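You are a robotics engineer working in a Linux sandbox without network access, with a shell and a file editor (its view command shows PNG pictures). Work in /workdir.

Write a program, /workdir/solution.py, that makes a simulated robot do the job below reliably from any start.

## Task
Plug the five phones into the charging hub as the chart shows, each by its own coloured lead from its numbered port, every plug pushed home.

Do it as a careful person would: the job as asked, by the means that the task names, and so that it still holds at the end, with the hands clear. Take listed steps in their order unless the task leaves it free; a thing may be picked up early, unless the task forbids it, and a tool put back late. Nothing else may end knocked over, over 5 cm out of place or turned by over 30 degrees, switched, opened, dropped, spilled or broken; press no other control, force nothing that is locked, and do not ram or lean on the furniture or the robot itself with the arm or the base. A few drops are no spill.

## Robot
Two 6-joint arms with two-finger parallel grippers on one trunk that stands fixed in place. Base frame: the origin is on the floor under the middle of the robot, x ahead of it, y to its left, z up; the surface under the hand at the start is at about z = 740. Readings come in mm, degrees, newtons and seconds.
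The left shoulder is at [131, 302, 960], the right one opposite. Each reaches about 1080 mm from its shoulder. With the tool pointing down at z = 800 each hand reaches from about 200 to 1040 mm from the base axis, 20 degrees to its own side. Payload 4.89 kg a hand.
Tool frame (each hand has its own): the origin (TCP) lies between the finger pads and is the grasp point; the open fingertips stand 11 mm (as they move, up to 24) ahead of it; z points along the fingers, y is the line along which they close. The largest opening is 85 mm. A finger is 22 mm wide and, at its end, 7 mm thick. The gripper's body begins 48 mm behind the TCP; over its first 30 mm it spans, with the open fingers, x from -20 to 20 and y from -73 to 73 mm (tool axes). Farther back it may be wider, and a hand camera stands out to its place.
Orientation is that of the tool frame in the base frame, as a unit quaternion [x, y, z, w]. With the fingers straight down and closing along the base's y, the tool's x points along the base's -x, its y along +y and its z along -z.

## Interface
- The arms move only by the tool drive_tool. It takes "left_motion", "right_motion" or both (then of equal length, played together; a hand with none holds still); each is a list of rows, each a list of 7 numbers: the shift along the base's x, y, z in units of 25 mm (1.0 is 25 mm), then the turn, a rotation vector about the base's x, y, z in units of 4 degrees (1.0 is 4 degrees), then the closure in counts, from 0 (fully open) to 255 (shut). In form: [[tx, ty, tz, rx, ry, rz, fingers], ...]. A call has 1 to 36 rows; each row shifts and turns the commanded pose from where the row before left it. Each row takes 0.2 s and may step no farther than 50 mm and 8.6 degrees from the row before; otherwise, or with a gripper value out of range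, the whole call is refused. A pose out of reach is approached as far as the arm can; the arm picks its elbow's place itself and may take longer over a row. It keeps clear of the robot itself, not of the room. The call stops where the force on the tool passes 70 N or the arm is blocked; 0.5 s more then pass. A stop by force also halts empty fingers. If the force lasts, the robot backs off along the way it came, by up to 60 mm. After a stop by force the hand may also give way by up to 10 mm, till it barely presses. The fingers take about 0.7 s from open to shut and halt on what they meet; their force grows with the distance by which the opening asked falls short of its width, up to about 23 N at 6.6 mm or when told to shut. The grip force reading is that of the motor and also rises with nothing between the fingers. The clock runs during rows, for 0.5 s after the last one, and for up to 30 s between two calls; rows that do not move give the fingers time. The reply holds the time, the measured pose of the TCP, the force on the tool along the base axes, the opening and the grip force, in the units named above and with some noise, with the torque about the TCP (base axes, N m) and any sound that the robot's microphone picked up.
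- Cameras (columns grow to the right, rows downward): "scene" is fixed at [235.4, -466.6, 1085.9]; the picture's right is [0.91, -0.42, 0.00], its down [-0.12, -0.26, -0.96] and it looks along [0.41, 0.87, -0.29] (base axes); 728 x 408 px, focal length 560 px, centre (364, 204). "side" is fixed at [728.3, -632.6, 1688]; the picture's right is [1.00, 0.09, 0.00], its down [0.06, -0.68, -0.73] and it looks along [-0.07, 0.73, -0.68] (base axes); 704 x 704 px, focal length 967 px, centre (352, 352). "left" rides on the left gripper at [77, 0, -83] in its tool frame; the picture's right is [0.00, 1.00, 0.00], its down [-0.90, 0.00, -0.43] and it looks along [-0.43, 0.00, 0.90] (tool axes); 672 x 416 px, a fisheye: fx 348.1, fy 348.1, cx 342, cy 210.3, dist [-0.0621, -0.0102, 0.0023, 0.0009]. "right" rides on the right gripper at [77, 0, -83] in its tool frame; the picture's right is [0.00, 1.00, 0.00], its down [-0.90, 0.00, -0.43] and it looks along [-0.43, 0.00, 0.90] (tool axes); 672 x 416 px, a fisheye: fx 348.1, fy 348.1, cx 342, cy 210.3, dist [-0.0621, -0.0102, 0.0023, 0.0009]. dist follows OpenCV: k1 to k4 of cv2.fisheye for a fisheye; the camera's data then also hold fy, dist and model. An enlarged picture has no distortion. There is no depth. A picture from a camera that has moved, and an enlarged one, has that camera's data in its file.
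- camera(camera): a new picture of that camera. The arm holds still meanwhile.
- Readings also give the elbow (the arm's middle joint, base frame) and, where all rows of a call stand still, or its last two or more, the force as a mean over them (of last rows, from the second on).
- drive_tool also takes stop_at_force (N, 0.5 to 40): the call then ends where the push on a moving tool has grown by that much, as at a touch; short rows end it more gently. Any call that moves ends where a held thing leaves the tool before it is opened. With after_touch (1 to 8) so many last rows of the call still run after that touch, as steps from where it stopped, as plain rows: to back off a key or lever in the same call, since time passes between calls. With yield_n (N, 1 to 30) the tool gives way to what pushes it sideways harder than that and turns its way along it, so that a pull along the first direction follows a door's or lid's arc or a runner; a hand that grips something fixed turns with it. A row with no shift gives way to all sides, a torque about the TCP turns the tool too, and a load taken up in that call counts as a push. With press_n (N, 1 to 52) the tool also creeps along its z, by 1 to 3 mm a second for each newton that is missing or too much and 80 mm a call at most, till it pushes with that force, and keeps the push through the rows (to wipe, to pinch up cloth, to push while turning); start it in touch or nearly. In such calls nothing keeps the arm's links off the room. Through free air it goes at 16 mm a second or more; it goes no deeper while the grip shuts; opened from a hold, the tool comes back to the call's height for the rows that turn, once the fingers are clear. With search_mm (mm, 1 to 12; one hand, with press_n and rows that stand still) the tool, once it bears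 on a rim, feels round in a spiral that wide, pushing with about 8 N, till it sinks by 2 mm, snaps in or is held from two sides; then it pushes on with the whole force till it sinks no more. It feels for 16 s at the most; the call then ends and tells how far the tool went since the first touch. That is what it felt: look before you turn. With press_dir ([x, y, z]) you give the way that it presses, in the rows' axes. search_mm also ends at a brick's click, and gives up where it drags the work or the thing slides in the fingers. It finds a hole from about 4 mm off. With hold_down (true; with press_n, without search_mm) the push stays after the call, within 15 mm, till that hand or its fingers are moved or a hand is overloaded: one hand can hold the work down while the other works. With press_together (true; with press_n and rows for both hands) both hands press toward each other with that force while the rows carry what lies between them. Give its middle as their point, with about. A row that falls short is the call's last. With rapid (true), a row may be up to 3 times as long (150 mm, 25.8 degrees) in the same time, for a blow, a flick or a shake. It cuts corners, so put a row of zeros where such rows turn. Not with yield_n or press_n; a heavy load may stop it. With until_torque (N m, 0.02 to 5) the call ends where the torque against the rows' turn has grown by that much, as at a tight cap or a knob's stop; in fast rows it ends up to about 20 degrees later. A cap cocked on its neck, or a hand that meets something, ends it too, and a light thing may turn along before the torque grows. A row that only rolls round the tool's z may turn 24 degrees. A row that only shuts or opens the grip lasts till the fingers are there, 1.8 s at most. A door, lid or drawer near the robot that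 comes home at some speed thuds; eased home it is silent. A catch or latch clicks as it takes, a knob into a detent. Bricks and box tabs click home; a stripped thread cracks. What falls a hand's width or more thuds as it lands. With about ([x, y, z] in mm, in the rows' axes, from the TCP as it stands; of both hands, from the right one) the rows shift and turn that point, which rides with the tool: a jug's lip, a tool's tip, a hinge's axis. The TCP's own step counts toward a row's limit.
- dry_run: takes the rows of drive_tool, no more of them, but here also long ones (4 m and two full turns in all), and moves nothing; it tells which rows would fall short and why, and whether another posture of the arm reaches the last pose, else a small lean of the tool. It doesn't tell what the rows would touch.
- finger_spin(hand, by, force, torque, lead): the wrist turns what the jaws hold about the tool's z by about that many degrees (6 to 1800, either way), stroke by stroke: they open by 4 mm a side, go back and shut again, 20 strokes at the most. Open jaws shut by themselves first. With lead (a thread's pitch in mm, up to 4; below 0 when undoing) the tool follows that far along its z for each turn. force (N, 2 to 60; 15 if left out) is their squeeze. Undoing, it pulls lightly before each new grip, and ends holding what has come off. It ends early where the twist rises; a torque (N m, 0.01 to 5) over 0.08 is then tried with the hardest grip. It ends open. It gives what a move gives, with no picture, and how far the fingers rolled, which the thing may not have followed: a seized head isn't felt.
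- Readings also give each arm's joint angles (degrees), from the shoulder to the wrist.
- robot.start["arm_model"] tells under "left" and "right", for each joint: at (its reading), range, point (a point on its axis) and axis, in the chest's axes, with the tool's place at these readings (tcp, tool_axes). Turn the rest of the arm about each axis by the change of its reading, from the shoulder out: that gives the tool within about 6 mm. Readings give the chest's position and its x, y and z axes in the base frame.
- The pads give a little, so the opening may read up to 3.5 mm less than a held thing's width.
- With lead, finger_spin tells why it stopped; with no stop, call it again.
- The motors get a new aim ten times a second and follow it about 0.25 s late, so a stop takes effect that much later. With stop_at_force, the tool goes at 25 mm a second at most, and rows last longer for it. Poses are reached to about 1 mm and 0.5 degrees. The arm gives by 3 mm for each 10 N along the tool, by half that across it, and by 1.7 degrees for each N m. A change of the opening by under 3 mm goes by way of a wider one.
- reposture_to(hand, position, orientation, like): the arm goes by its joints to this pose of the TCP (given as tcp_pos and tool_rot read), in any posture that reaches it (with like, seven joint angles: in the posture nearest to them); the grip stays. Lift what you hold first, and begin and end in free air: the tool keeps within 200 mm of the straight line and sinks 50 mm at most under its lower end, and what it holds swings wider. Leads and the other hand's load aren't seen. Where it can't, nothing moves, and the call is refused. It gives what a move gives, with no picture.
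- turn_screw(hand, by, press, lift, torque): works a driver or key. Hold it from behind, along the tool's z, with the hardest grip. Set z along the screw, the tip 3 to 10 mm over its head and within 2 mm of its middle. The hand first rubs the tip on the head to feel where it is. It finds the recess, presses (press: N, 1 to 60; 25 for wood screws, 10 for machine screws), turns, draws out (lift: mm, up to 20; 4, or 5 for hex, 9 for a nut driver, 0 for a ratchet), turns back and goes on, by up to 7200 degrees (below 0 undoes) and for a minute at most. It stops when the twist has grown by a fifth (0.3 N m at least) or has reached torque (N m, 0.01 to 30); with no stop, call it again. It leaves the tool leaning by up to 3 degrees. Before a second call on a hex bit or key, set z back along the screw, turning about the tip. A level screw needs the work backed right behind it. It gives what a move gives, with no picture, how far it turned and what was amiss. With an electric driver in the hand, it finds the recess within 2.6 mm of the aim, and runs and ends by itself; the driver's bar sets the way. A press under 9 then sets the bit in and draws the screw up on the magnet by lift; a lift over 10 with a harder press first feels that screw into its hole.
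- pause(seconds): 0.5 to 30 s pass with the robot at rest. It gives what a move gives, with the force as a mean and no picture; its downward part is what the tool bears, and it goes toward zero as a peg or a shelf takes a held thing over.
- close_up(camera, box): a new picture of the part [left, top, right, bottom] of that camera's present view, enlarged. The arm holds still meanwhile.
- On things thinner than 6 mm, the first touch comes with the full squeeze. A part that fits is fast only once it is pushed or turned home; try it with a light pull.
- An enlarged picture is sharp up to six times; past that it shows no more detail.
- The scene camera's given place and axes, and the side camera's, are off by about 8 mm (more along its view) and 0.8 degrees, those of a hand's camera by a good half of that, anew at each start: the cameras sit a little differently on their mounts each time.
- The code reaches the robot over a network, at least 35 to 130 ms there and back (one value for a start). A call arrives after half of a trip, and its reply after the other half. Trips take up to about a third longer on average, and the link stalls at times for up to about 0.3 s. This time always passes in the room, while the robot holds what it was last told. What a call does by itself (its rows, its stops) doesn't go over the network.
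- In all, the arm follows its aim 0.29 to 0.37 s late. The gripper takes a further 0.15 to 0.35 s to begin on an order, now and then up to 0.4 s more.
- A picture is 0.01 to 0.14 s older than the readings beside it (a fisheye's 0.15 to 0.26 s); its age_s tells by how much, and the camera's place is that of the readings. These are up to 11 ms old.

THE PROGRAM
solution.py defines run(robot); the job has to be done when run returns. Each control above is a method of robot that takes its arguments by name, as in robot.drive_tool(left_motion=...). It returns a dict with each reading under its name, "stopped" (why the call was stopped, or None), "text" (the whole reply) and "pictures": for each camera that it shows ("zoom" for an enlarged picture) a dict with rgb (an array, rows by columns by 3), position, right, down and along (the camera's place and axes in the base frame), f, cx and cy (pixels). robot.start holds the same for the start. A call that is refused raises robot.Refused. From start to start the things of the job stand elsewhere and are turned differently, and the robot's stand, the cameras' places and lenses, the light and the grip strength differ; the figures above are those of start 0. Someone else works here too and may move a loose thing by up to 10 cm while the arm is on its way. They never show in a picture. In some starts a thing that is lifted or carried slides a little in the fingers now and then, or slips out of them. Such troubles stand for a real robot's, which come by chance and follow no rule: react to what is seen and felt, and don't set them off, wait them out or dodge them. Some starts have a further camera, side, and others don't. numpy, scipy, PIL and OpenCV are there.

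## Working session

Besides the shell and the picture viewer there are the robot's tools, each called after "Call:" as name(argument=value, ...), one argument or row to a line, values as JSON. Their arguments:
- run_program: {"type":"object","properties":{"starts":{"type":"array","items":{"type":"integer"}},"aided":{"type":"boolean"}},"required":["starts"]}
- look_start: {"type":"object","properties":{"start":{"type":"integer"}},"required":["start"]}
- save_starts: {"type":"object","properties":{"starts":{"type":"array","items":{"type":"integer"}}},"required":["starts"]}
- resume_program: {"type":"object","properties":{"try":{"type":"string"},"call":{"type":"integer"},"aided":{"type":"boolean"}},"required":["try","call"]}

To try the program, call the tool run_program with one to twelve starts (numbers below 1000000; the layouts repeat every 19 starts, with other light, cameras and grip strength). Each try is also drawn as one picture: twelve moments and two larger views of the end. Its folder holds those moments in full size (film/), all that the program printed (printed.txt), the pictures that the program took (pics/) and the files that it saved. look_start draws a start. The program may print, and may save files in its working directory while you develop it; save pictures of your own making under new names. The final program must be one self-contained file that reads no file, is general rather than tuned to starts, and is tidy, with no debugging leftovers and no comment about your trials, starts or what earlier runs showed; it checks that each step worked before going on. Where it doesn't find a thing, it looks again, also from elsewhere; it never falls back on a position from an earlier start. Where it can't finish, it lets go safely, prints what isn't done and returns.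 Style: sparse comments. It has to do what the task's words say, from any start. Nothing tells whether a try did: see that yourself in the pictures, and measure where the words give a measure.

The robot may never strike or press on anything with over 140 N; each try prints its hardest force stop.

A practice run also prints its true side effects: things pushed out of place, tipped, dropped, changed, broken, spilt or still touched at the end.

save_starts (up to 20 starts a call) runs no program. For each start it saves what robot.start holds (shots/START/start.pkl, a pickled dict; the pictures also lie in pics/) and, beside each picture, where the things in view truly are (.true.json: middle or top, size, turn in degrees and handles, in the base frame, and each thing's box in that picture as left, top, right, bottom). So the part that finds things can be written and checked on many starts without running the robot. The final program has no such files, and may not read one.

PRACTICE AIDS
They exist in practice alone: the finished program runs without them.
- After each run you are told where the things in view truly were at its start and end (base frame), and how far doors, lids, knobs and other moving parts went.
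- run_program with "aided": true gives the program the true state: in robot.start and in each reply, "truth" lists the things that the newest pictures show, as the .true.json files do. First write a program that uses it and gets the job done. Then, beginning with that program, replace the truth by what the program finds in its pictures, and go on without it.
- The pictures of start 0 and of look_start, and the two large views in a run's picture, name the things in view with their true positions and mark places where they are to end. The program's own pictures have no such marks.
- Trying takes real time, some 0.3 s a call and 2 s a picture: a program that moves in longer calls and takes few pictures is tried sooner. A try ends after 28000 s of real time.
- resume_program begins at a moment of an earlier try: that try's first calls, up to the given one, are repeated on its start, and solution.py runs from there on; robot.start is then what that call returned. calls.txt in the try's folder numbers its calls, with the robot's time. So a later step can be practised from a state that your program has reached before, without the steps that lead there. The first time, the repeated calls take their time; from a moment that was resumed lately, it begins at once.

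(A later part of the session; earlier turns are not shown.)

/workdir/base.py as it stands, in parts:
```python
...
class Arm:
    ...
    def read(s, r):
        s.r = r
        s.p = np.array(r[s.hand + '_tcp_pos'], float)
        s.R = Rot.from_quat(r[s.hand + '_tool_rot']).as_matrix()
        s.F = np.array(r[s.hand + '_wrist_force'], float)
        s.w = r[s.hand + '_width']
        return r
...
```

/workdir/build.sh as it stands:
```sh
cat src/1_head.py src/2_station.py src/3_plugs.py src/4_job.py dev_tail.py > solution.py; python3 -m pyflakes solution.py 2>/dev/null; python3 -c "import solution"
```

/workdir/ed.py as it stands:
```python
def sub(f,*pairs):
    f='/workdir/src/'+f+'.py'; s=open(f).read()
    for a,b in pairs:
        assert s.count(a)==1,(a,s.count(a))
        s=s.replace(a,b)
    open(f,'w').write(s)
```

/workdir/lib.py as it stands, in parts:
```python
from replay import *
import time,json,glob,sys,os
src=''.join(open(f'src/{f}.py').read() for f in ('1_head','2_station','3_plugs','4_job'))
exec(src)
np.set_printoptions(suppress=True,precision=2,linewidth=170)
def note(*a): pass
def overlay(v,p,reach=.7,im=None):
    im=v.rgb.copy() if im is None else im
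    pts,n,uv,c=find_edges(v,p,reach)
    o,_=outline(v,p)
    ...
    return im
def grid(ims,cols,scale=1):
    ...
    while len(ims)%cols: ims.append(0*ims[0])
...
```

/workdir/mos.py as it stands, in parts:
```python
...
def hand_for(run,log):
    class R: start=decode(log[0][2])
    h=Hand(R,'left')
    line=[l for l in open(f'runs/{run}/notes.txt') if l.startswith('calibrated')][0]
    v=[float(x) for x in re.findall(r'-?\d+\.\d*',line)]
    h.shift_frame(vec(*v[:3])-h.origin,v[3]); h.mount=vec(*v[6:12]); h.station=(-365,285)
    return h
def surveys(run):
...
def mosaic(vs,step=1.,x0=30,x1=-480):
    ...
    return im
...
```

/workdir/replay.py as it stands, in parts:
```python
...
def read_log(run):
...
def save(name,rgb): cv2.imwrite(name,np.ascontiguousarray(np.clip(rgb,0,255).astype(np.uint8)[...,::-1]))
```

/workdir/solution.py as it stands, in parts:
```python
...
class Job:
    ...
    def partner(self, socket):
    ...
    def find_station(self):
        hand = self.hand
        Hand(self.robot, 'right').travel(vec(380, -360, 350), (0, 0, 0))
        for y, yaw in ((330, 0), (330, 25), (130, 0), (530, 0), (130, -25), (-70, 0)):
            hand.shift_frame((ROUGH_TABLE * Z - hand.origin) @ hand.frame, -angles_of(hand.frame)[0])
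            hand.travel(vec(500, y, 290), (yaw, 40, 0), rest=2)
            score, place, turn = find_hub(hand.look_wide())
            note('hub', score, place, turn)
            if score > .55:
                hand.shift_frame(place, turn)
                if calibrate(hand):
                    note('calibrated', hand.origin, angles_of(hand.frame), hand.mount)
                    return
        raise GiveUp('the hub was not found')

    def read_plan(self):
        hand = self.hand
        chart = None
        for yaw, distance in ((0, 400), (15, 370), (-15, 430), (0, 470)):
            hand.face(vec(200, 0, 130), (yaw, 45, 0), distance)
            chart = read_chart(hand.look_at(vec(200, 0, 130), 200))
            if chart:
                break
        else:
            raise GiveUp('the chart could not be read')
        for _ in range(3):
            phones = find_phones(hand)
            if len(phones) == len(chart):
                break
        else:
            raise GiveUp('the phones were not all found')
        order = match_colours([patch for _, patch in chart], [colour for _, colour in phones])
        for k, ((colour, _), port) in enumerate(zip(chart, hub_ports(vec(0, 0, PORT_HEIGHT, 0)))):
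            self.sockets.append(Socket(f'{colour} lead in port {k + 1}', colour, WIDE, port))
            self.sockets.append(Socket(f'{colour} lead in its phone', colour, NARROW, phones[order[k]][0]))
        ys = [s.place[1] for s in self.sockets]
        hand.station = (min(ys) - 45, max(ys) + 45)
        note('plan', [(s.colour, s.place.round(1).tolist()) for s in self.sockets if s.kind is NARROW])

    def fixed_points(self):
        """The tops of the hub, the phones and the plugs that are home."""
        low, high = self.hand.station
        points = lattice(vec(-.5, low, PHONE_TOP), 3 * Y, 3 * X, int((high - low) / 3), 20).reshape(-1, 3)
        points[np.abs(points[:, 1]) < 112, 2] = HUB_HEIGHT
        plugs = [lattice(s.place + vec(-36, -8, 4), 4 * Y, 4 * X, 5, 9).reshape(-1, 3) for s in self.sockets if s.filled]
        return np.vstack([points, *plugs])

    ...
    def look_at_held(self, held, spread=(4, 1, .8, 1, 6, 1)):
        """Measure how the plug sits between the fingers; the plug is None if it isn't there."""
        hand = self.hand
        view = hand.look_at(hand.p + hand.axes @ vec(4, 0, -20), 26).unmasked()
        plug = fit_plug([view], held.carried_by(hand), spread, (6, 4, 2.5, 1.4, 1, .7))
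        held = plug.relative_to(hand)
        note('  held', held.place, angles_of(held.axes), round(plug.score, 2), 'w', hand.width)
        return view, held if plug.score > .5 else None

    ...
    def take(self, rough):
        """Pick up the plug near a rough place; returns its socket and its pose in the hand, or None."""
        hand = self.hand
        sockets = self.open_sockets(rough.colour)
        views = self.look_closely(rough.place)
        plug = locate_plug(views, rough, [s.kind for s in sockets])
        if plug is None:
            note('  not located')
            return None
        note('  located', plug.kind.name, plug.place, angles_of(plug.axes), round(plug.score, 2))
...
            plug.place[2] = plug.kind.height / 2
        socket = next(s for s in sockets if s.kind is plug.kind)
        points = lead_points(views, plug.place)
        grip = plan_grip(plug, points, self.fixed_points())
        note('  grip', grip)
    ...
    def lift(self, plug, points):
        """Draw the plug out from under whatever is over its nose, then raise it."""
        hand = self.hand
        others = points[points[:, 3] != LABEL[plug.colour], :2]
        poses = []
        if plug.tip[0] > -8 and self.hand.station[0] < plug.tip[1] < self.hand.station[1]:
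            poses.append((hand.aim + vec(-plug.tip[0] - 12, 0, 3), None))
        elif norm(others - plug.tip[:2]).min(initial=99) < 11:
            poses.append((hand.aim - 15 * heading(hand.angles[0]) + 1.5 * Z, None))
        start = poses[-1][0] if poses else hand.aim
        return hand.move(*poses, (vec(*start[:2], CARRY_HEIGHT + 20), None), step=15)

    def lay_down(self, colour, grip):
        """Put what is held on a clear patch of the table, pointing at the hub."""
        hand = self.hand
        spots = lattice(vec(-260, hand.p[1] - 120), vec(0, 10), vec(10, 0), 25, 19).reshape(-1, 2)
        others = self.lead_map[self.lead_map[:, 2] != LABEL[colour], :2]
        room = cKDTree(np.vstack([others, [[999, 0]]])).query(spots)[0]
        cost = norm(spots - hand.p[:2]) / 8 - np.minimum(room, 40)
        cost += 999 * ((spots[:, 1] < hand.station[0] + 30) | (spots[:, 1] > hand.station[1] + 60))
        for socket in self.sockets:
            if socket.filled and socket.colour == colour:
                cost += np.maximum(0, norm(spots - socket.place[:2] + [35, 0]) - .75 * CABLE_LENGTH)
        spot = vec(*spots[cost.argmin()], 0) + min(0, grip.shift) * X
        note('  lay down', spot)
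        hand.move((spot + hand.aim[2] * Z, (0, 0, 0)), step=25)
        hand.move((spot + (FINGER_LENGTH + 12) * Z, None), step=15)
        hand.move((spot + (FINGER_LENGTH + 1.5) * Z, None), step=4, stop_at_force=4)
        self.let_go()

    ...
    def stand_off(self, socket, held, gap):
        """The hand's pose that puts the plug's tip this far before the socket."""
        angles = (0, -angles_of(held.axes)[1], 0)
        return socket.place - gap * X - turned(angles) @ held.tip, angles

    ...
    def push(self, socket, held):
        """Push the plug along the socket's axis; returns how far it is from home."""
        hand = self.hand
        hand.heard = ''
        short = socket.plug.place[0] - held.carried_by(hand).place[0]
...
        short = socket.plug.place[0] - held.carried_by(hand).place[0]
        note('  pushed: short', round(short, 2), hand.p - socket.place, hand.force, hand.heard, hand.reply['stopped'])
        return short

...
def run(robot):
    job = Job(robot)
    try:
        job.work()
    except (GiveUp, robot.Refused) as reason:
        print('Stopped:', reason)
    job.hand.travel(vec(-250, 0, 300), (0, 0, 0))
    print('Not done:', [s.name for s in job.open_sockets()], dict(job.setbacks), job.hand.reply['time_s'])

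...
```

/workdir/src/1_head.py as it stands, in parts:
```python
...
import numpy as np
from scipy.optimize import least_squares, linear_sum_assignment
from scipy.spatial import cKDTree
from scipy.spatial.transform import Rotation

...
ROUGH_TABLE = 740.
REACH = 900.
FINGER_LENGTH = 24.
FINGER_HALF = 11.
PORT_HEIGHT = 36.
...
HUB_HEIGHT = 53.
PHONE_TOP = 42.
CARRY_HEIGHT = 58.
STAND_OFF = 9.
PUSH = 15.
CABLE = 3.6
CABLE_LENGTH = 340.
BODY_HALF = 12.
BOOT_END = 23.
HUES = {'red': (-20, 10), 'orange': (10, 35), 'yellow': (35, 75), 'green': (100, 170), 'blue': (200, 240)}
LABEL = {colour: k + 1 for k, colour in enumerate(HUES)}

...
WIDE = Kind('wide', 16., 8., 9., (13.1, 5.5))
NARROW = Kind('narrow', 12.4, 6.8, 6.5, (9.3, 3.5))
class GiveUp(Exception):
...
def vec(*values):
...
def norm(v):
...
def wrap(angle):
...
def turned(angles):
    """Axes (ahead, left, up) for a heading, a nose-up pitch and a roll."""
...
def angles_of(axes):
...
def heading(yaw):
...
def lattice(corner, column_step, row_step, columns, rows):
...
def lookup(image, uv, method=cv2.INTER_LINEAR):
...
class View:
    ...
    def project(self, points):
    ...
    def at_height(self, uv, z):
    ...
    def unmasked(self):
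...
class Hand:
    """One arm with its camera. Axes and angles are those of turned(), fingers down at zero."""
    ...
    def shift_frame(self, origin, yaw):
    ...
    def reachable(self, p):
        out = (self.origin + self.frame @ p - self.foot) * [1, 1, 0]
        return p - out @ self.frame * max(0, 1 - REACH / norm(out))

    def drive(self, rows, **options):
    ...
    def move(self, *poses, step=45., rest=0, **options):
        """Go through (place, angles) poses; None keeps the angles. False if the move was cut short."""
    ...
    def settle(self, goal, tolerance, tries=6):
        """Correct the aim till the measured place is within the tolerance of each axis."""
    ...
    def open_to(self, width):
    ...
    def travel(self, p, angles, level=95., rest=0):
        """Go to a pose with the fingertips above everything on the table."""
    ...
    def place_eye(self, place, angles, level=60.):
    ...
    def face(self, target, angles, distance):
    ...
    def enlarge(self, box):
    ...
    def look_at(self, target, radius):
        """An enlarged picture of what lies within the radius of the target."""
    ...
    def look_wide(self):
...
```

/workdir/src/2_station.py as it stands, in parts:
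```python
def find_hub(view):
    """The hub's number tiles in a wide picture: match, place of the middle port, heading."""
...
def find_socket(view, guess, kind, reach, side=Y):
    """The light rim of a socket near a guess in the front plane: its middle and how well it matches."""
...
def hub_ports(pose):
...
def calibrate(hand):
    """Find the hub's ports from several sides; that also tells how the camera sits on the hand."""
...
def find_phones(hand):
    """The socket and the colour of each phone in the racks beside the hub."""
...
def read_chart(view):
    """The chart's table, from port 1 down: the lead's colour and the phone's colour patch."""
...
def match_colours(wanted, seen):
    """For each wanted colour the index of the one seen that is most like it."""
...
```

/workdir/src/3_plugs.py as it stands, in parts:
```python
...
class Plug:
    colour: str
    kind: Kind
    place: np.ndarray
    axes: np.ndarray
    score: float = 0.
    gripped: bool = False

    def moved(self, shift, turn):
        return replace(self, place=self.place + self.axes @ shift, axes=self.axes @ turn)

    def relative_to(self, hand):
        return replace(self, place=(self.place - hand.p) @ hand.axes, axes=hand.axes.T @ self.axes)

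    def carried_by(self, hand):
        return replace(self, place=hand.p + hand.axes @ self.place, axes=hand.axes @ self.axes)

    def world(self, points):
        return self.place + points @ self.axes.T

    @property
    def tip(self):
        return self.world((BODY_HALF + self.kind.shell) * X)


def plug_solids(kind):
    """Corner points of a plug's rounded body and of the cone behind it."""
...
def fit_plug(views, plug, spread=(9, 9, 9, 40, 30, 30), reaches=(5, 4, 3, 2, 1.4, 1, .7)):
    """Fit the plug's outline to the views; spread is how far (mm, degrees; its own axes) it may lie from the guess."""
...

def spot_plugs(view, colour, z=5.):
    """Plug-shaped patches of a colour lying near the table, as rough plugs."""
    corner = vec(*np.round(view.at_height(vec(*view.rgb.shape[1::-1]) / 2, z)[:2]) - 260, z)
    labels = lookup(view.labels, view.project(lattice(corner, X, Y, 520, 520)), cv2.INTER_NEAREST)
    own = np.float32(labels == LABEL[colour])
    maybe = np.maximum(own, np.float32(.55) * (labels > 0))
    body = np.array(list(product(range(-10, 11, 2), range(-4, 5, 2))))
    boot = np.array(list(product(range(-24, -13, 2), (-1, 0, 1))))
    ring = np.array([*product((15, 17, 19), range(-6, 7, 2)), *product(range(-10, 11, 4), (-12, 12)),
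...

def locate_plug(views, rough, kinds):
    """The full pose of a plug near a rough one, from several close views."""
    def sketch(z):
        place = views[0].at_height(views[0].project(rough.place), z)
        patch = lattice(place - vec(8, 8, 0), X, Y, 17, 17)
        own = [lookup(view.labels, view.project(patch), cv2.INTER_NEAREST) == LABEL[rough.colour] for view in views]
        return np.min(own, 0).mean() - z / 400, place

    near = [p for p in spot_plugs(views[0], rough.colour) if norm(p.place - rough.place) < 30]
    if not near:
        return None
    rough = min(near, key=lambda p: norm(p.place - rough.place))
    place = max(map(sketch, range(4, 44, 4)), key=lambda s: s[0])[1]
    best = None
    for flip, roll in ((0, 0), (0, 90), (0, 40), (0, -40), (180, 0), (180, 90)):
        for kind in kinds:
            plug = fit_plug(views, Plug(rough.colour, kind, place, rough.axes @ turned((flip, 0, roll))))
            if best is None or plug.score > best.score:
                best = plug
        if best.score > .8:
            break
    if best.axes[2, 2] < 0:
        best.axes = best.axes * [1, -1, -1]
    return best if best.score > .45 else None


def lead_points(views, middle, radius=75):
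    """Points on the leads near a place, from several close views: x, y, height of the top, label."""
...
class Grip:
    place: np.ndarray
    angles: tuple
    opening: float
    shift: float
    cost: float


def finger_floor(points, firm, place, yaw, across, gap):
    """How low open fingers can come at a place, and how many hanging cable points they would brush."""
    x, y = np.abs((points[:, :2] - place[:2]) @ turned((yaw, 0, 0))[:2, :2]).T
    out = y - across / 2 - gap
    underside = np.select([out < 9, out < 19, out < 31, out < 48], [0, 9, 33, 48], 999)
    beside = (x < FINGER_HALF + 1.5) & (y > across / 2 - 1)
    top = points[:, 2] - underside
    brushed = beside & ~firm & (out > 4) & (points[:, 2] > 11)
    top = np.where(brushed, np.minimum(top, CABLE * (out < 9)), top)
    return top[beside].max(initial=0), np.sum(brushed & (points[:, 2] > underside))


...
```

```bash
cd /workdir && sed -i "s/^NARROW = Kind('narrow', [0-9.]*, [0-9.]*,/NARROW = Kind('narrow', 12.4, 7.2,/" src/1_head.py && python3 - <<'E'
from ed import sub
s=open('src/3_plugs.py').read()
a=s.index('def spot_plugs'); b=s.index('def locate_plug')
s=s[:a]+'''class Map:
    """The lead colours on a patch of the table, one cell a millimetre."""

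    def __init__(self, views, low, size):
        self.corner = vec(*low[:2])
        points = lattice(vec(*self.corner, 4), X, Y, *size)
        self.labels = np.max([lookup(view.labels, view.project(points), cv2.INTER_NEAREST) for view in views], 0)

    def at(self, image, points):
        cells = (points[..., :2] - self.corner).reshape(-1, 2)
        return map_coordinates(image, cells.T[::-1], order=1).reshape(points.shape[:-1])

    def own(self, colour):
        return np.float32(self.labels == LABEL[colour])

    def others(self, colour):
        mask = np.uint8((self.labels > 0) & (self.labels != LABEL[colour]))
        return np.float32(cv2.morphologyEx(mask, cv2.MORPH_OPEN, np.ones((2, 2))))

    def room(self, colour):
        """The distance from each cell to the nearest other lead."""
        return np.minimum(cv2.distanceTransform(np.uint8(1 - self.others(colour)), cv2.DIST_L2, 3), 99)


def spot_plugs(table, colour):
    """Plug-shaped patches of a colour as rough plugs, the likeliest first."""
    own = table.own(colour)
    maybe = np.maximum(own, .55 * table.others(colour))
    body = np.array(list(product(range(-10, 11, 2), range(-4, 5, 2))))
    boot = np.array(list(product(range(-24, -13, 2), (-1, 0, 1))))
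    ring = np.array([*product((15, 17, 19), range(-6, 7, 2)), *product(range(-10, 11, 4), (-12, 12)),
                     *product((-19, -17, -15), (-7, -5.5, 5.5, 7))])
    shifts = np.array(list(product(range(-8, 9, 2), repeat=2)))
    turns = np.array([turned((yaw, 0, 0)) for yaw in range(-180, 180, 10)])
    blurred = cv2.GaussianBlur(own, (0, 0), 4)
    found = []
    while blurred.max() > .45 and len(found) < 8:
        cell = cv2.minMaxLoc(blurred)[3]
        cv2.circle(blurred, cell, 13, 0, -1)

        def cover(image, points):
            uv = cell + shifts[:, None, None] + np.einsum('aij,pj->api', turns[:, :2, :2], points)
            return lookup(image, uv.reshape(-1, len(points), 2)).mean(1)

        score = cover(maybe, body) * (.6 + .4 * cover(maybe, boot)) - 1.2 * cover(own, ring)
        shift, turn = divmod(score.argmax(), len(turns))
        found.append(Plug(colour, WIDE, vec(*(table.corner + cell + shifts[shift]), 4), turns[turn], score.max()))
    plugs = []
    for plug in sorted(found, key=lambda p: -p.score):
        if plug.score > .5 and all(norm(plug.place - other.place) > 19 for other in plugs):
            plugs.append(plug)
    return plugs


def breadth(table, plug):
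    strip = plug.world(lattice(vec(-8, -11, 0), X, Y, 17, 23))
    return np.percentile(table.at(table.own(plug.colour), strip).sum(0), 65)


def trace_cable(table, plug):
    """Follow a lead from this plug to its other one: points along it, and how well they lie on it."""
    worth = np.maximum(np.minimum(1, 1.4 * cv2.GaussianBlur(table.own(plug.colour), (0, 0), 1.5)),
                       .4 * table.others(plug.colour))
    turns = np.radians(np.arange(-54, 55, 9))
    yaws = np.radians(plug.yaw + vec(180, 0))
    paths, scores = np.tile(plug.place[:2], (2, 1, 1)), np.zeros(2)
    for _ in range(round((CABLE_LENGTH + 2 * BOOT_END) / TRACE_STEP)):
        parent = np.repeat(np.arange(len(paths)), len(turns))
        yaws = (yaws[:, None] + turns).ravel()
        step = TRACE_STEP * np.c_[np.cos(yaws), np.sin(yaws)]
        ends = paths[parent, -1] + step
        again = (norm(paths[parent, :-1] - ends[:, None]) < .6 * TRACE_STEP).any(1)
        gain = (table.at(worth, ends) + table.at(worth, ends - step / 2)) / 2 - .6 * again
        scores = (scores[:, None] - .5 * turns ** 2).ravel() + gain
        order = np.argsort(-scores)
        first = np.unique(np.round(np.c_[ends / 2.5, 2 * yaws][order]), axis=0, return_index=True)[1]
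        keep = order[np.sort(first)[:150]]
        paths, yaws, scores = np.hstack([paths[parent[keep]], ends[keep, None]]), yaws[keep], scores[keep]
    return paths[0], scores[0] / paths.shape[1]


'''+s[b:]
a=s.index('def finger_floor')
s=s[:a]+'''def finger_floor(points, firm, place, yaw, opening):
    """How low open fingers can come at a place, and how many hanging cable points they would brush."""
    x, y = np.abs((points[:, :2] - place[:2]) @ turned((yaw, 0, 0))[:2, :2]).T
    out = y - opening / 2
    underside = np.select([out < 9, out < 19, out < 31, out < 48], [0, 9, 33, 48], 999)
    beside = x < FINGER_HALF + 1.5
    brushed = beside & ~firm & (out > 4) & (points[:, 2] > 11)
    top = points[:, 2] - underside
    top = np.where(brushed, np.minimum(top, CABLE * (out < 9)), top)
    return top[beside].max(initial=0), np.sum(brushed & (points[:, 2] > underside))


def plan_grip(plug, points, fixed):
    """The best way to take a plug from among the leads and the fixed things around it, if there is one."""
    yaw, pitch, roll = angles_of(plug.axes)
    x, y = ((points[:, :2] - plug.place[:2]) @ turned((yaw, 0, 0))[:2, :2]).T
    cos, sin = np.abs(heading(roll)[:2])
    across, tall = plug.kind.width * cos + plug.kind.height * sin, plug.kind.width * sin + plug.kind.height * cos
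    itself = (points[:, 3] == LABEL[plug.colour]) & (np.abs(x) < 30) & (np.abs(y) < np.where(x > -16, across / 2 + 4, 6))
    around = np.vstack([points[~itself, :3], fixed])
    firm = np.arange(len(around)) >= np.sum(~itself)
    grips = []
    for shift, gap in product((-1.5, -4, -6.5), (5, 3.5, 2.3)):
        place = plug.world(shift * X)
        floor, brushed = finger_floor(around, firm, place, yaw, across + 2 * gap)
        floor = max(min(floor, CABLE + .2) if floor < CABLE + 1.2 else floor, place[2] - tall / 2 - 3)
        depth = place[2] + tall / 2 - floor
        if depth >= 2.8:
            cost = -.15 * shift + .5 * max(0, 7 - depth) - .25 * gap + min(2, brushed / 15)
            grips.append((cost, Grip(vec(*place[:2], floor), (yaw, np.clip(pitch, -8, 12), 0), across + 2 * gap)))
    return min(grips, key=lambda grip: grip[0], default=(0, None))[1]
'''
s=s.replace("    opening: float\n    shift: float\n    cost: float\n","    opening: float\n")
s=s.replace("    near = [p for p in spot_plugs(views[0], rough.colour) if norm(p.place - rough.place) < 30]","    table = Map(views[:1], rough.place - 70, (140, 140))\n    near = [p for p in spot_plugs(table, rough.colour) if norm(p.place - rough.place) < 30]")
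s=s.replace("    @property\n    def tip(self):","    @property\n    def yaw(self):\n        return math.degrees(math.atan2(self.axes[1, 0], self.axes[0, 0]))\n\n    @property\n    def tip(self):")
open('src/3_plugs.py','w').write(s)
sub('1_head',("from scipy.optimize","from scipy.ndimage import map_coordinates\nfrom scipy.optimize"),("from scipy.spatial import cKDTree\n",""),
("REACH = 900.\n","REACH = (285., 900.)\nMAX_YAW = 135.\n"),("BOOT_END = 23.\n","BOOT_END = 23.\nTRACE_STEP = 8.\n"),
("""        out = (self.origin + self.frame @ p - self.foot) * [1, 1, 0]
        return p - out @ self.frame * max(0, 1 - REACH / norm(out))
""","""        out = (p - (self.foot - self.origin) @ self.frame) * [1, 1, 0]
        distance = norm(out)[..., None]
        return p + out * (np.clip(distance, *REACH) / distance - 1)
"""))
E
cat > src/4_job.py <<'E'


@dataclass(eq=False)
class Socket:
    name: str
    colour: str
    kind: Kind
    place: np.ndarray
    partner: 'Socket' = None
    filled: bool = False

    @property
    def plug(self):
        return Plug(self.colour, self.kind, self.place - BODY_HALF * X, np.eye(3))

    @property
    def side(self):
        """1 for the left one of a lead's two sockets, -1 for the right one."""
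        return np.sign(self.place[1] - self.partner.place[1])


@dataclass
class Lead:
    """A lead's loose plugs with their sockets, and its line from the first of them."""
    colour: str
    plugs: list
    sockets: list
    line: np.ndarray
    room: np.ndarray


def end_plug(colour, line):
    ahead = line[-1] - line[-4]
    return Plug(colour, WIDE, vec(*line[-1], 4), turned((math.degrees(math.atan2(ahead[1], ahead[0])), 0, 0)))


def find_lead(table, view, sockets):
    """The lead that belongs in these empty sockets."""
    colour, anchor = sockets[0].colour, sockets[0].partner
    plugs = spot_plugs(table, colour)
    if anchor.filled:
        home = replace(anchor.plug, place=view.at_height(view.project(anchor.plug.place), 4))
        plugs = [p for p in plugs if norm(p.place - home.place) > 20]
        if not plugs or plugs[0].score < .7:
            line, score = trace_cable(table, home)
            plug = min([end_plug(colour, line), *plugs], key=lambda p: norm(p.place[:2] - line[-1]) - 60 * p.score)
            return Lead(colour, [plug], sockets, line[::-1], table.room(colour)) if score > .5 else None
    if not plugs:
        return None
    line, score = trace_cable(table, plugs[0])
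    note('  trace', colour, round(score, 2), [round(norm(line[-1] - p.place[:2])) for p in plugs[1:2]], [round(float(breadth(table, p)), 1) for p in plugs[:2]])
    if not anchor.filled:
        if len(plugs) > 1 and (plugs[1].score > .75 or norm(plugs[1].place[:2] - line[-1]) < 40):
            other = breadth(table, plugs[1])
        else:
            plugs, other = [plugs[0], end_plug(colour, line)], (WIDE.width + NARROW.width) / 2
        if breadth(table, plugs[0]) < other:
            sockets = sockets[::-1]
    return Lead(colour, plugs[:len(sockets)], sockets, line, table.room(colour))


def crowding(table, lead):
    """How much the lead touches others; zero if it can be plugged in as it lies."""
    along = lead.line[:12] if len(lead.plugs) == 1 else lead.line
    cost = np.sum(np.maximum(0, 1 - table.at(lead.room, along) / 10)) / 2
    for plug in lead.plugs:
        room = table.at(lead.room, plug.world(vec(-14, -5, 4, 12)[:, None] * X)).min()
        cost += max(0, 1 - room / 20) * 2 + (plug.score < .7) + (abs(plug.yaw) > MAX_YAW)
    return cost


def cable_grip(table, lead, station):
    """A free stretch of cable to draw the lead by: its cost, its index on the line, and the grip."""
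    last = len(lead.line) - 1
    ideal, indices = (last / 2, range(9, last - 8)) if len(lead.plugs) == 2 else (9, range(5, 22))
    own, others = table.own(lead.colour), table.others(lead.colour)
    choices = []
    for k, opening in product(indices, (20, 13)):
        along = lead.line[k + 1] - lead.line[k - 1]
        axes = turned((math.degrees(math.atan2(along[1], along[0])), 0, 0))
        place = vec(*lead.line[k - 1:k + 2].mean(0), -.3)
        half = opening // 2 + 10
        patch = place + lattice(vec(-14, -half, 0), X, Y, 29, 2 * half + 1) @ axes.T
        mine = table.at(own, patch)
        cost = (abs(k - ideal) / 4 + (opening < 20) + min(12, table.at(others, patch).sum() / 3)
                + min(12, mine[np.abs(np.arange(-half, half + 1)) > 7].sum() / 6) + 6 * (mine.max(0).mean() < .8)
                + max(0, place[0] + 100) / 8 + max(0, station[0] + 15 - place[1]) / 10)
        choices.append((cost, k, Grip(place, tuple(angles_of(axes)), opening)))
    return min(choices, key=lambda choice: choice[0])


def plan_draw(table, lead, index, hand):
    """Where to draw a point of the lead so that its loose plugs come to lie clear: cost and place."""
    low, high = hand.station
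    targets = lattice(vec(-450, low + 50, 0), 10 * Y, 10 * X, int((high - low) / 10) - 3, 32).reshape(-1, 3)
    targets = targets[norm(hand.reachable(targets) - targets) < 1e-6][:, :2]
    start, first = lead.line[index], lead.sockets[0]
    lane = (first.place[1] + first.partner.place[1]) / 2
    cost = np.abs(targets[:, 1] - lane) / 80 + norm(targets - start) / 150 + 5 * (norm(targets - start) < 40)
    lengths = TRACE_STEP * index, TRACE_STEP * (len(lead.line) - 1 - index)
    for plug, socket, length in zip(lead.plugs, lead.sockets, lengths):
        end, spread = plug.place[:2], min(40, length / 3)
        for t in np.linspace(.05, 1, 20):
            bend = start + t * (targets - start) + [0, socket.side * spread]
            leg = end - bend
            end = bend + leg * np.minimum(1, (length - spread / 2) / (norm(leg)[:, None] + 1e-6))
        leg = end - bend
        ahead = leg / (norm(leg)[:, None] + 1e-6)
        cable = bend[:, None] + np.linspace(0, 1, 16)[:, None] * leg[:, None]
        cost += np.maximum(0, 1 - table.at(lead.room, cable).min(1) / 22) * 4
        cost += np.maximum(0, 1 - table.at(lead.room, end + 8 * ahead) / 45) * 6
        cost += 3 * (1 - ahead[:, 0]) + np.maximum(0, end[:, 0] + 70) / 10 + np.maximum(0, low + 15 - end[:, 1]) / 10
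        cost += np.maximum(0, length - spread / 2 - norm(leg)) / 15
    if first.partner.filled:
        cost += np.maximum(0, norm(targets - first.partner.place[:2] + [35, 0]) - lengths[1] + 75)
    return cost.min(), vec(*targets[cost.argmin()], 0)


class Job:
    def __init__(self, robot):
        self.robot = robot
        self.hand = Hand(robot, 'left')
        self.sockets = []
        self.setbacks, self.draws = Counter(), Counter()
        self.stuck = set()
        self.table = None

    def open_sockets(self, colour=None):
        return [s for s in self.sockets if not s.filled and colour in (None, s.colour)]

    def find_station(self):
        hand = self.hand
        Hand(self.robot, 'right').travel(vec(380, -360, 350), (0, 0, 0))
        for y, yaw in ((330, 0), (330, 25), (130, 0), (530, 0), (130, -25), (-70, 0)):
            hand.shift_frame((ROUGH_TABLE * Z - hand.origin) @ hand.frame, -angles_of(hand.frame)[0])
            hand.travel(vec(500, y, 290), (yaw, 40, 0), rest=2)
            score, place, turn = find_hub(hand.look_wide())
            note('hub', score, place, turn)
            if score > .55:
                hand.shift_frame(place, turn)
                if calibrate(hand):
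                    note('calibrated', hand.origin, angles_of(hand.frame), hand.mount)
                    return
        raise GiveUp('the hub was not found')

    def read_plan(self):
        hand = self.hand
        chart = None
        for yaw, distance in ((0, 400), (15, 370), (-15, 430), (0, 470)):
            hand.face(vec(200, 0, 130), (yaw, 45, 0), distance)
            chart = read_chart(hand.look_at(vec(200, 0, 130), 200))
            if chart:
                break
        else:
            raise GiveUp('the chart could not be read')
        for _ in range(3):
            phones = find_phones(hand)
            if len(phones) == len(chart):
                break
        else:
            raise GiveUp('the phones were not all found')
        order = match_colours([patch for _, patch in chart], [colour for _, colour in phones])
        for k, ((colour, _), place) in enumerate(zip(chart, hub_ports(vec(0, 0, PORT_HEIGHT, 0)))):
            port = Socket(f'the {colour} lead in port {k + 1}', colour, WIDE, place)
            port.partner = Socket(f'the {colour} lead in its phone', colour, NARROW, phones[order[k]][0], port)
            self.sockets += [port, port.partner]
        ys = [s.place[1] for s in self.sockets]
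        hand.station = (min(ys) - 45, max(ys) + 45)
        note('plan', [(s.colour, s.place.round(1).tolist()) for s in self.sockets if s.kind is NARROW])

    def fixed_points(self):
        """The tops of the hub, the phones and the plugs that are home."""
        low, high = self.hand.station
        points = lattice(vec(-.5, low, PHONE_TOP), 3 * Y, 3 * X, int((high - low) / 3), 20).reshape(-1, 3)
        points[np.abs(points[:, 1]) < 112, 2] = HUB_HEIGHT
        plugs = [lattice(s.place + vec(-36, -8, 4), 4 * Y, 4 * X, 5, 9).reshape(-1, 3) for s in self.sockets if s.filled]
        return np.vstack([points, *plugs])

    def survey(self):
        """The leads that aren't home yet, seen from high above; from elsewhere too if one is missing."""
        hand = self.hand
        low, high = hand.station
        colours = [colour for colour in HUES if self.open_sockets(colour)]
        hand.closure = 0
        for x, y in ((-210, 0), (-240, 130), (-240, -130)):
            hand.place_eye(vec(x, (low + high) / 2 + 20 + y, 620), (0, -13, 0))
            views = [hand.enlarge([left, 0, left + 220, 250]) for left in (132 - y / 2, 332 - y / 2)]
            self.table = Map(views, (-490, low - 70), (500, int(high - low) + 200))
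            note('survey', self.robot.n)
            leads = [find_lead(self.table, views[0], self.open_sockets(colour)) for colour in colours]
            if all(leads):
                break
        return [lead for lead in leads if lead]

    def look_closely(self, place):
        views = []
        for x, y in ((-95, 0), (-25, 65), (-25, -65)):
            self.hand.place_eye(vec(place[0] + x, place[1] + y, 200), (0, 0, 0))
            views.append(self.hand.look_at(place, 80))
        return views

    def look_at_held(self, held, spread=(4, 1, .8, 1, 6, 1)):
        """Measure how the plug sits between the fingers; the plug is None if it isn't there."""
        hand = self.hand
        view = hand.look_at(hand.p + hand.axes @ vec(4, 0, -20), 26).unmasked()
        plug = fit_plug([view], held.carried_by(hand), spread, (6, 4, 2.5, 1.4, 1, .7))
        held = plug.relative_to(hand)
        note('  held', held.place, angles_of(held.axes), round(plug.score, 2), 'w', hand.width)
        return view, held if plug.score > .5 else None

    def close_on(self, grip):
        """Come down on a grip and shut the fingers; False if something was in their way."""
        hand = self.hand
        tips = grip.place + (.6 + FINGER_HALF * abs(heading(grip.angles[1])[1])) * Z
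        goal = tips + FINGER_LENGTH * turned(grip.angles)[:, 2]
        hand.open_to(grip.opening)
        hand.travel(goal + 22 * Z, grip.angles, level=70)
        hand.settle(goal + 22 * Z, (1, 1, 3))
        hand.move((hand.aim + (goal - hand.p) * Z, None), step=4, stop_at_force=5)
        note('  down', hand.p - goal, hand.force, hand.reply['stopped'])
        if norm(hand.p - goal) > 5 or hand.p[2] > goal[2] + 2.2:
            return False
        if not hand.reply['stopped']:
            hand.settle(goal, (1.2, 1.2, .9), 3)
        hand.open_to(0)
        note('  width', hand.width)
        return True

    def let_go(self):
        hand = self.hand
        hand.open_to(hand.width + 7)
        hand.move((vec(*hand.aim[:2], max(hand.aim[2], FINGER_LENGTH + 70)), None), step=20)

    def draw(self, lead, index, grip, target):
        """Take the lead by its cable and draw it clear of the others, its plugs trailing."""
        hand = self.hand
        note('draw', lead.colour, index, grip, target, 't', hand.reply['time_s'], 'call', self.robot.n)
        turn = wrap(-90 * lead.sockets[0].side - grip.angles[0])
        yaw = min((90, -90), key=lambda yaw: max(abs(yaw - turn), 110) - 10 * np.sign(yaw * grip.place[1]))
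        start = wrap(yaw - turn)
        if abs(start) > MAX_YAW:
            start = wrap(start + 180)
        grip.angles, angles = (start, 0, 0), (np.clip(start + turn, -MAX_YAW, MAX_YAW), 0, 0)
        drawn = self.close_on(grip) and 1.2 < hand.width < CABLE + 1.3
        if drawn:
            end = target + (FINGER_LENGTH + 2) * Z
            lift = 35 if len(lead.plugs) == 2 else 15
            way = [(hand.aim + .15 * (end - hand.aim) + lift * Z, None), (end + lift * Z, angles)]
            drawn = hand.move(*way, step=20, stop_at_force=6)
            hand.move((vec(*hand.aim[:2], end[2] + 1), None), step=12, stop_at_force=5)
            note('  drawn', drawn, hand.p, hand.width, hand.reply['stopped'])
        self.let_go()
        return drawn

    def take(self, rough):
        """Pick up the plug near a rough place; returns its socket and its pose in the hand, or None."""
        hand = self.hand
        sockets = self.open_sockets(rough.colour)
        views = self.look_closely(rough.place)
        plug = locate_plug(views, rough, [s.kind for s in sockets])
        if plug is None or abs(plug.yaw) > MAX_YAW + 5:
            note('  not located')
            return None
        note('  located', plug.kind.name, plug.place, angles_of(plug.axes), round(plug.score, 2))
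        if abs(plug.place[2] - plug.kind.height / 2) < 1 and np.all(np.abs(angles_of(plug.axes)[1:]) < [3, 12]):
            plug.place[2] = plug.kind.height / 2
        points = lead_points(views, plug.place)
        grip = plan_grip(plug, points, self.fixed_points())
        note('  grip', grip)
        if grip is None:
            return None
        if not self.close_on(grip) or hand.width < NARROW.height - 1.2 or hand.width > WIDE.width + 1.2:
            self.let_go()
            return None
        guess = plug.relative_to(hand)
        socket = next((s for s in sockets if self.holds(s.kind)), None)
        if socket is None and hand.width > WIDE.height + 1 or not self.lift(plug, points):
            self.let_go()
            return None
        if socket is None:
            self.lay_down(plug.colour, 40 * (-1) ** self.setbacks[plug.colour])
            return None
        axes = turned((0, angles_of(guess.axes)[1], 0))
        note('  guess', guess.place, angles_of(guess.axes))
        held = self.look_at_held(Plug(plug.colour, socket.kind, guess.place * [1, 0, 1], axes, gripped=True))[1]
        if not self.sits_well(held):
            self.lay_down(plug.colour)
            return None
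        return socket, held

    def holds(self, kind):
        return abs(self.hand.width - kind.width) < 1.3

    def sits_well(self, held):
        """Whether the plug can go home like this without the fingers meeting the socket's face."""
        if held is None or not self.holds(held.kind):
            return False
        pitch = angles_of(held.axes)[1]
        return -20 < pitch < 8 and -.6 + max(0, pitch) / 3 < held.place[0] < 10

    def lift(self, plug, points):
        """Draw the plug out from under whatever is over its nose, then raise it."""
        hand = self.hand
        others = points[points[:, 3] != LABEL[plug.colour], :2]
        poses = []
        if plug.tip[0] > -14:
            poses.append((hand.aim + vec(-plug.tip[0] - 20, 0, 3), None))
        elif norm(others - plug.tip[:2]).min(initial=99) < 11:
            poses.append((hand.aim - 15 * heading(plug.yaw) + 1.5 * Z, None))
        start = poses[-1][0] if poses else hand.aim
        return hand.move(*poses, (vec(*start[:2], CARRY_HEIGHT + 20), None), step=15, rest=2)

    def lay_down(self, colour, roll=0):
        """Put the held plug on a clear patch of the table, pointing at the hub and rolled by so much."""
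        hand = self.hand
        low, high = hand.station
        spots = lattice(vec(-250, low + 30, 0), 10 * Y, 10 * X, int((high - low) / 10), 17).reshape(-1, 3)
        cost = norm((spots - hand.p)[:, :2]) / 8 - np.minimum(self.table.at(self.table.room(colour), spots), 40)
        for socket in self.sockets:
            if socket.filled and socket.colour == colour:
                cost += np.maximum(0, norm(spots - socket.place) - .75 * CABLE_LENGTH)
                cost += np.maximum(0, 70 + socket.side * (spots - socket.place)[:, 1]) / 2
        angles = (0, 0, roll)
        spot = spots[cost.argmin()] + FINGER_LENGTH * turned(angles)[:, 2]
        note('  lay down', spot, roll)
        hand.move((vec(*spot[:2], hand.aim[2]), angles), step=20, stop_at_force=6)
        hand.move((vec(*hand.aim[:2], spot[2] + 1 + abs(roll) / 6), None), step=6, stop_at_force=4)
        self.let_go()

    def stand_off(self, socket, held, gap):
        """The hand's pose that puts the plug's tip this far before the socket."""
        angles = (0, -angles_of(held.axes)[1], 0)
        return socket.place - gap * X - turned(angles) @ held.tip, angles

    def bring(self, socket, held):
        hand = self.hand
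        goal, angles = self.stand_off(socket, held, STAND_OFF)
        above = goal + (CARRY_HEIGHT - PORT_HEIGHT) * Z
        way = [(above - 25 * X, angles), (above, None), (goal, None)]
        return hand.move(*way, step=20, rest=2, stop_at_force=6) and self.holds(held.kind)

    def push(self, socket, held):
        """Push the plug along the socket's axis; returns how far it is from home."""
        hand = self.hand
        hand.heard = ''
        short = socket.plug.place[0] - held.carried_by(hand).place[0]
        hand.move((hand.aim + (short + 11) * X, None), step=1.5, stop_at_force=PUSH)
        short = socket.plug.place[0] - held.carried_by(hand).place[0]
        note('  pushed: short', round(short, 2), hand.p - socket.place, hand.force, hand.heard, hand.reply['stopped'])
        return short

    def ease(self):
        hand = self.hand
        for _ in range(3):
            if norm(hand.force + [2, 0, 0]) > 4.5:
                hand.move((hand.aim + (hand.force + [2, 0, 0]) / [5.5, 7, 5], None))

    def insert(self, socket, held):
        hand = self.hand
        for attempt in range(5):
            view, held = self.look_at_held(held)
            if not self.sits_well(held):
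                return False
            seen, contrast = find_socket(view, socket.place, socket.kind, 4)
            seen = view.at_height(view.project(seen), PORT_HEIGHT)
            note('  socket', seen - socket.place, round(contrast, 2))
            if contrast > .12:
                socket.place = seen
            goal, angles = self.stand_off(socket, held, 3)
            hand.move((hand.aim + goal - hand.p, angles))
            hand.settle(goal, (1.5, .45, .45))
            note('  aligned', hand.p - goal)
            short = self.push(socket, held)
            if short < 1.2 or 'snap' in hand.heard:
                self.ease()
                return True
            hand.move((self.stand_off(socket, held, STAND_OFF)[0], None), rest=2)
        return False

    def is_home(self, socket):
        hand = self.hand
        view = hand.look_at(socket.plug.place, 30).unmasked()
        plug = fit_plug([view], socket.plug, (5, 1, .3, 1, 1, 1), (6, 4, 2.5, 1.4, 1, .7))
        note('  home?', plug.place - socket.plug.place, angles_of(plug.axes), round(plug.score, 2))
        return plug.score > .45 and socket.plug.place[0] - plug.place[0] < 1.2

    def plug_in(self, rough):
        hand = self.hand
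        note('take', rough.colour, rough.place, 't', hand.reply['time_s'], 'call', self.robot.n)
        taken = self.take(rough)
        if taken is None:
            return False
        socket, held = taken
        if self.bring(socket, held) and self.insert(socket, held):
            hand.open_to(hand.width + 9)
            socket.filled = self.is_home(socket)
            hand.move((hand.aim + 45 * Z, None), step=20)
            return socket.filled
        note('  failed', hand.width, hand.reply['stopped'])
        hand.move((hand.aim - 12 * X, None), (vec(hand.aim[0] - 15, hand.aim[1], CARRY_HEIGHT + 20), None))
        if hand.width > 2:
            self.lay_down(socket.colour)
        return False

    def first_plug(self, lead):
        """The plug whose move disturbs the other one least."""
        if len(lead.plugs) == 1:
            return lead.plugs[0]

        def cost(k):
            socket, other = lead.sockets[k], lead.plugs[1 - k]
            apart = socket.side * (socket.place - other.place)[1]
            return norm(socket.place - other.place) + 5 * max(0, 60 - apart) + 300 * (lead.plugs[k].score < .7)

        return lead.plugs[min((0, 1), key=cost)]

    def sweeps(self, lead, leads):
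        """How many plugs of other leads lie where this one will pass."""
        ends = [s.place[:2] + [x, 0] for s in self.sockets if s.colour == lead.colour for x in (0, -90)]
        hull = cv2.convexHull(np.vstack([lead.line, *ends]).astype(np.float32))
        return sum(cv2.pointPolygonTest(hull, tuple(plug.place[:2]), True) > -20
                   for other in leads if other is not lead for plug in other.plugs)

    def next_step(self, leads):
        """Plug in a lead that lies clear, the one that is begun first; else draw one clear."""
        options = []
        for lead in leads:
            colour, begun = lead.colour, len(lead.plugs) == 1
            crowded = crowding(self.table, lead)
            cost = 3 * self.setbacks[colour] - 12 * begun + .4 * self.sweeps(lead, leads)
            if colour not in self.stuck and (crowded < .15 or begun or self.draws[colour] > 1):
                options.append((cost + crowded, lead, None))
            else:
                held, index, grip = cable_grip(self.table, lead, self.hand.station)
                laid, target = plan_draw(self.table, lead, index, self.hand)
                options.append((cost + 2 + held + laid / 2 + self.draws[colour], lead, (index, grip, target)))
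            note('  option', colour, 'crowded', round(crowded, 2), 'cost', round(options[-1][0], 1), [(p.place[:2].round().tolist(), round(p.yaw), round(float(p.score), 2)) for p in lead.plugs])
        _, lead, draw = min(options, key=lambda option: option[0])
        if draw:
            self.draws[lead.colour] += 1
            done = self.draw(lead, *draw)
            self.stuck.discard(lead.colour)
        else:
            self.grasped = False
            done = self.plug_in(self.first_plug(lead))
            if not done:
                self.stuck.add(lead.colour)
        self.setbacks[lead.colour] += not done

    def work(self):
        self.find_station()
        self.read_plan()
        for _ in range(24):
            leads = self.survey() if self.open_sockets() else []
            if not leads:
                break
            self.next_step(leads)


def run(robot):
    job = Job(robot)
    try:
        job.work()
    except (GiveUp, robot.Refused) as reason:
        print('Stopped:', reason)
    job.hand.travel(vec(-250, 0, 300), (0, 0, 0))
    print('Not done:', [s.name for s in job.open_sockets()], dict(+job.setbacks), dict(job.draws))
E
sh build.sh
cat > t6.py <<'E'
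from mos import *
# offline check of tracing and planning on older survey pictures
def show(table,leads,h,im):
    px=lambda p:(int((330-p[1])/1.5),int((30-p[0])/1.5))
    for l in leads:
        if not l: continue
        for q in l.line: cv2.circle(im,px(q),1,(255,255,255),-1)
        c,k,g=cable_grip(table,l,h.station); d,t=plan_draw(table,l,k,h)
        print(' ',l.colour,l.sockets[0].kind.name,'crowd %.1f grip %.1f %d draw %.1f'%(crowding(table,l),c,k,d),t)
        cv2.arrowedLine(im,px(g.place),px(t),(0,0,0),1)
    return im
def sockets():
    out=[]
    for c,a,b in zip(('green','red','yellow','blue','orange'),(80,40,0,-40,-80),(-160,240,-240,160,-320)):
        p=Socket('',c,WIDE,vec(0,a,36)); p.partner=Socket('',c,NARROW,vec(0,b,36),p); out+=[p,p.partner]
    return out
import lib; lib.note=print
ims=[]
for run in ('009_start14','009_start16'):
    log=read_log('runs/'+run); h=hand_for(run,log); k,vs=surveys(run)[0]
    t=time.time(); table=Map(vs,(-490,-435),(500,850)); S=sockets()
    leads=[find_lead(table,vs[1],[s for s in S if s.colour==c]) for c in HUES]; print(time.time()-t)
    ims.append(show(table,leads,h,mosaic(vs,1.5))); print(time.time()-t)
save('v/a.png',grid(ims,2))
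E
python3 t6.py
```

```text
  trace red 0.97 [13] [17.7, 20.3]
  trace orange 0.97 [12] [16.2, 19.0]
  trace yellow 0.97 [7] [14.8, 19.2]
  trace green 0.97 [9] [17.0, 14.0]
  trace blue 0.97 [11] [16.1, 19.7]
1.5585765838623047
  red narrow crowd 0.0 grip 0.0 24 draw 1.6 [-310.  205.    0.]
  orange narrow crowd 2.9 grip 0.0 24 draw 1.4 [-450. -205.    0.]
  yellow narrow crowd 3.4 grip 0.0 24 draw 2.2 [-450. -115.    0.]
  green wide crowd 0.0 grip 0.0 24 draw 1.9 [-240.   75.    0.]
  blue narrow crowd 0.0 grip 0.0 24 draw 1.6 [-260.    5.    0.]
1.832535743713379
  trace red 0.97 [11] [17.0, 14.2]
  trace orange 0.97 [8] [14.9, 20.4]
  trace yellow 0.96 [10] [14.4, 18.0]
  trace green 0.96 [8] [18.0, 15.0]
  trace blue 0.97 [13] [14.0, 18.4]
1.6219794750213623
  red wide crowd 0.8 grip 0.2 25 draw 3.1 [-440.  255.    0.]
  orange narrow crowd 0.0 grip 0.0 24 draw 1.9 [-330. -235.    0.]
  yellow narrow crowd 0.9 grip 0.8 21 draw 4.3 [-450. -295.    0.]
  green wide crowd 1.0 grip 0.0 24 draw 2.9 [-380.    5.    0.]
  blue narrow crowd 0.8 grip 0.8 21 draw 3.4 [-380.   75.    0.]
2.06543231010437
```

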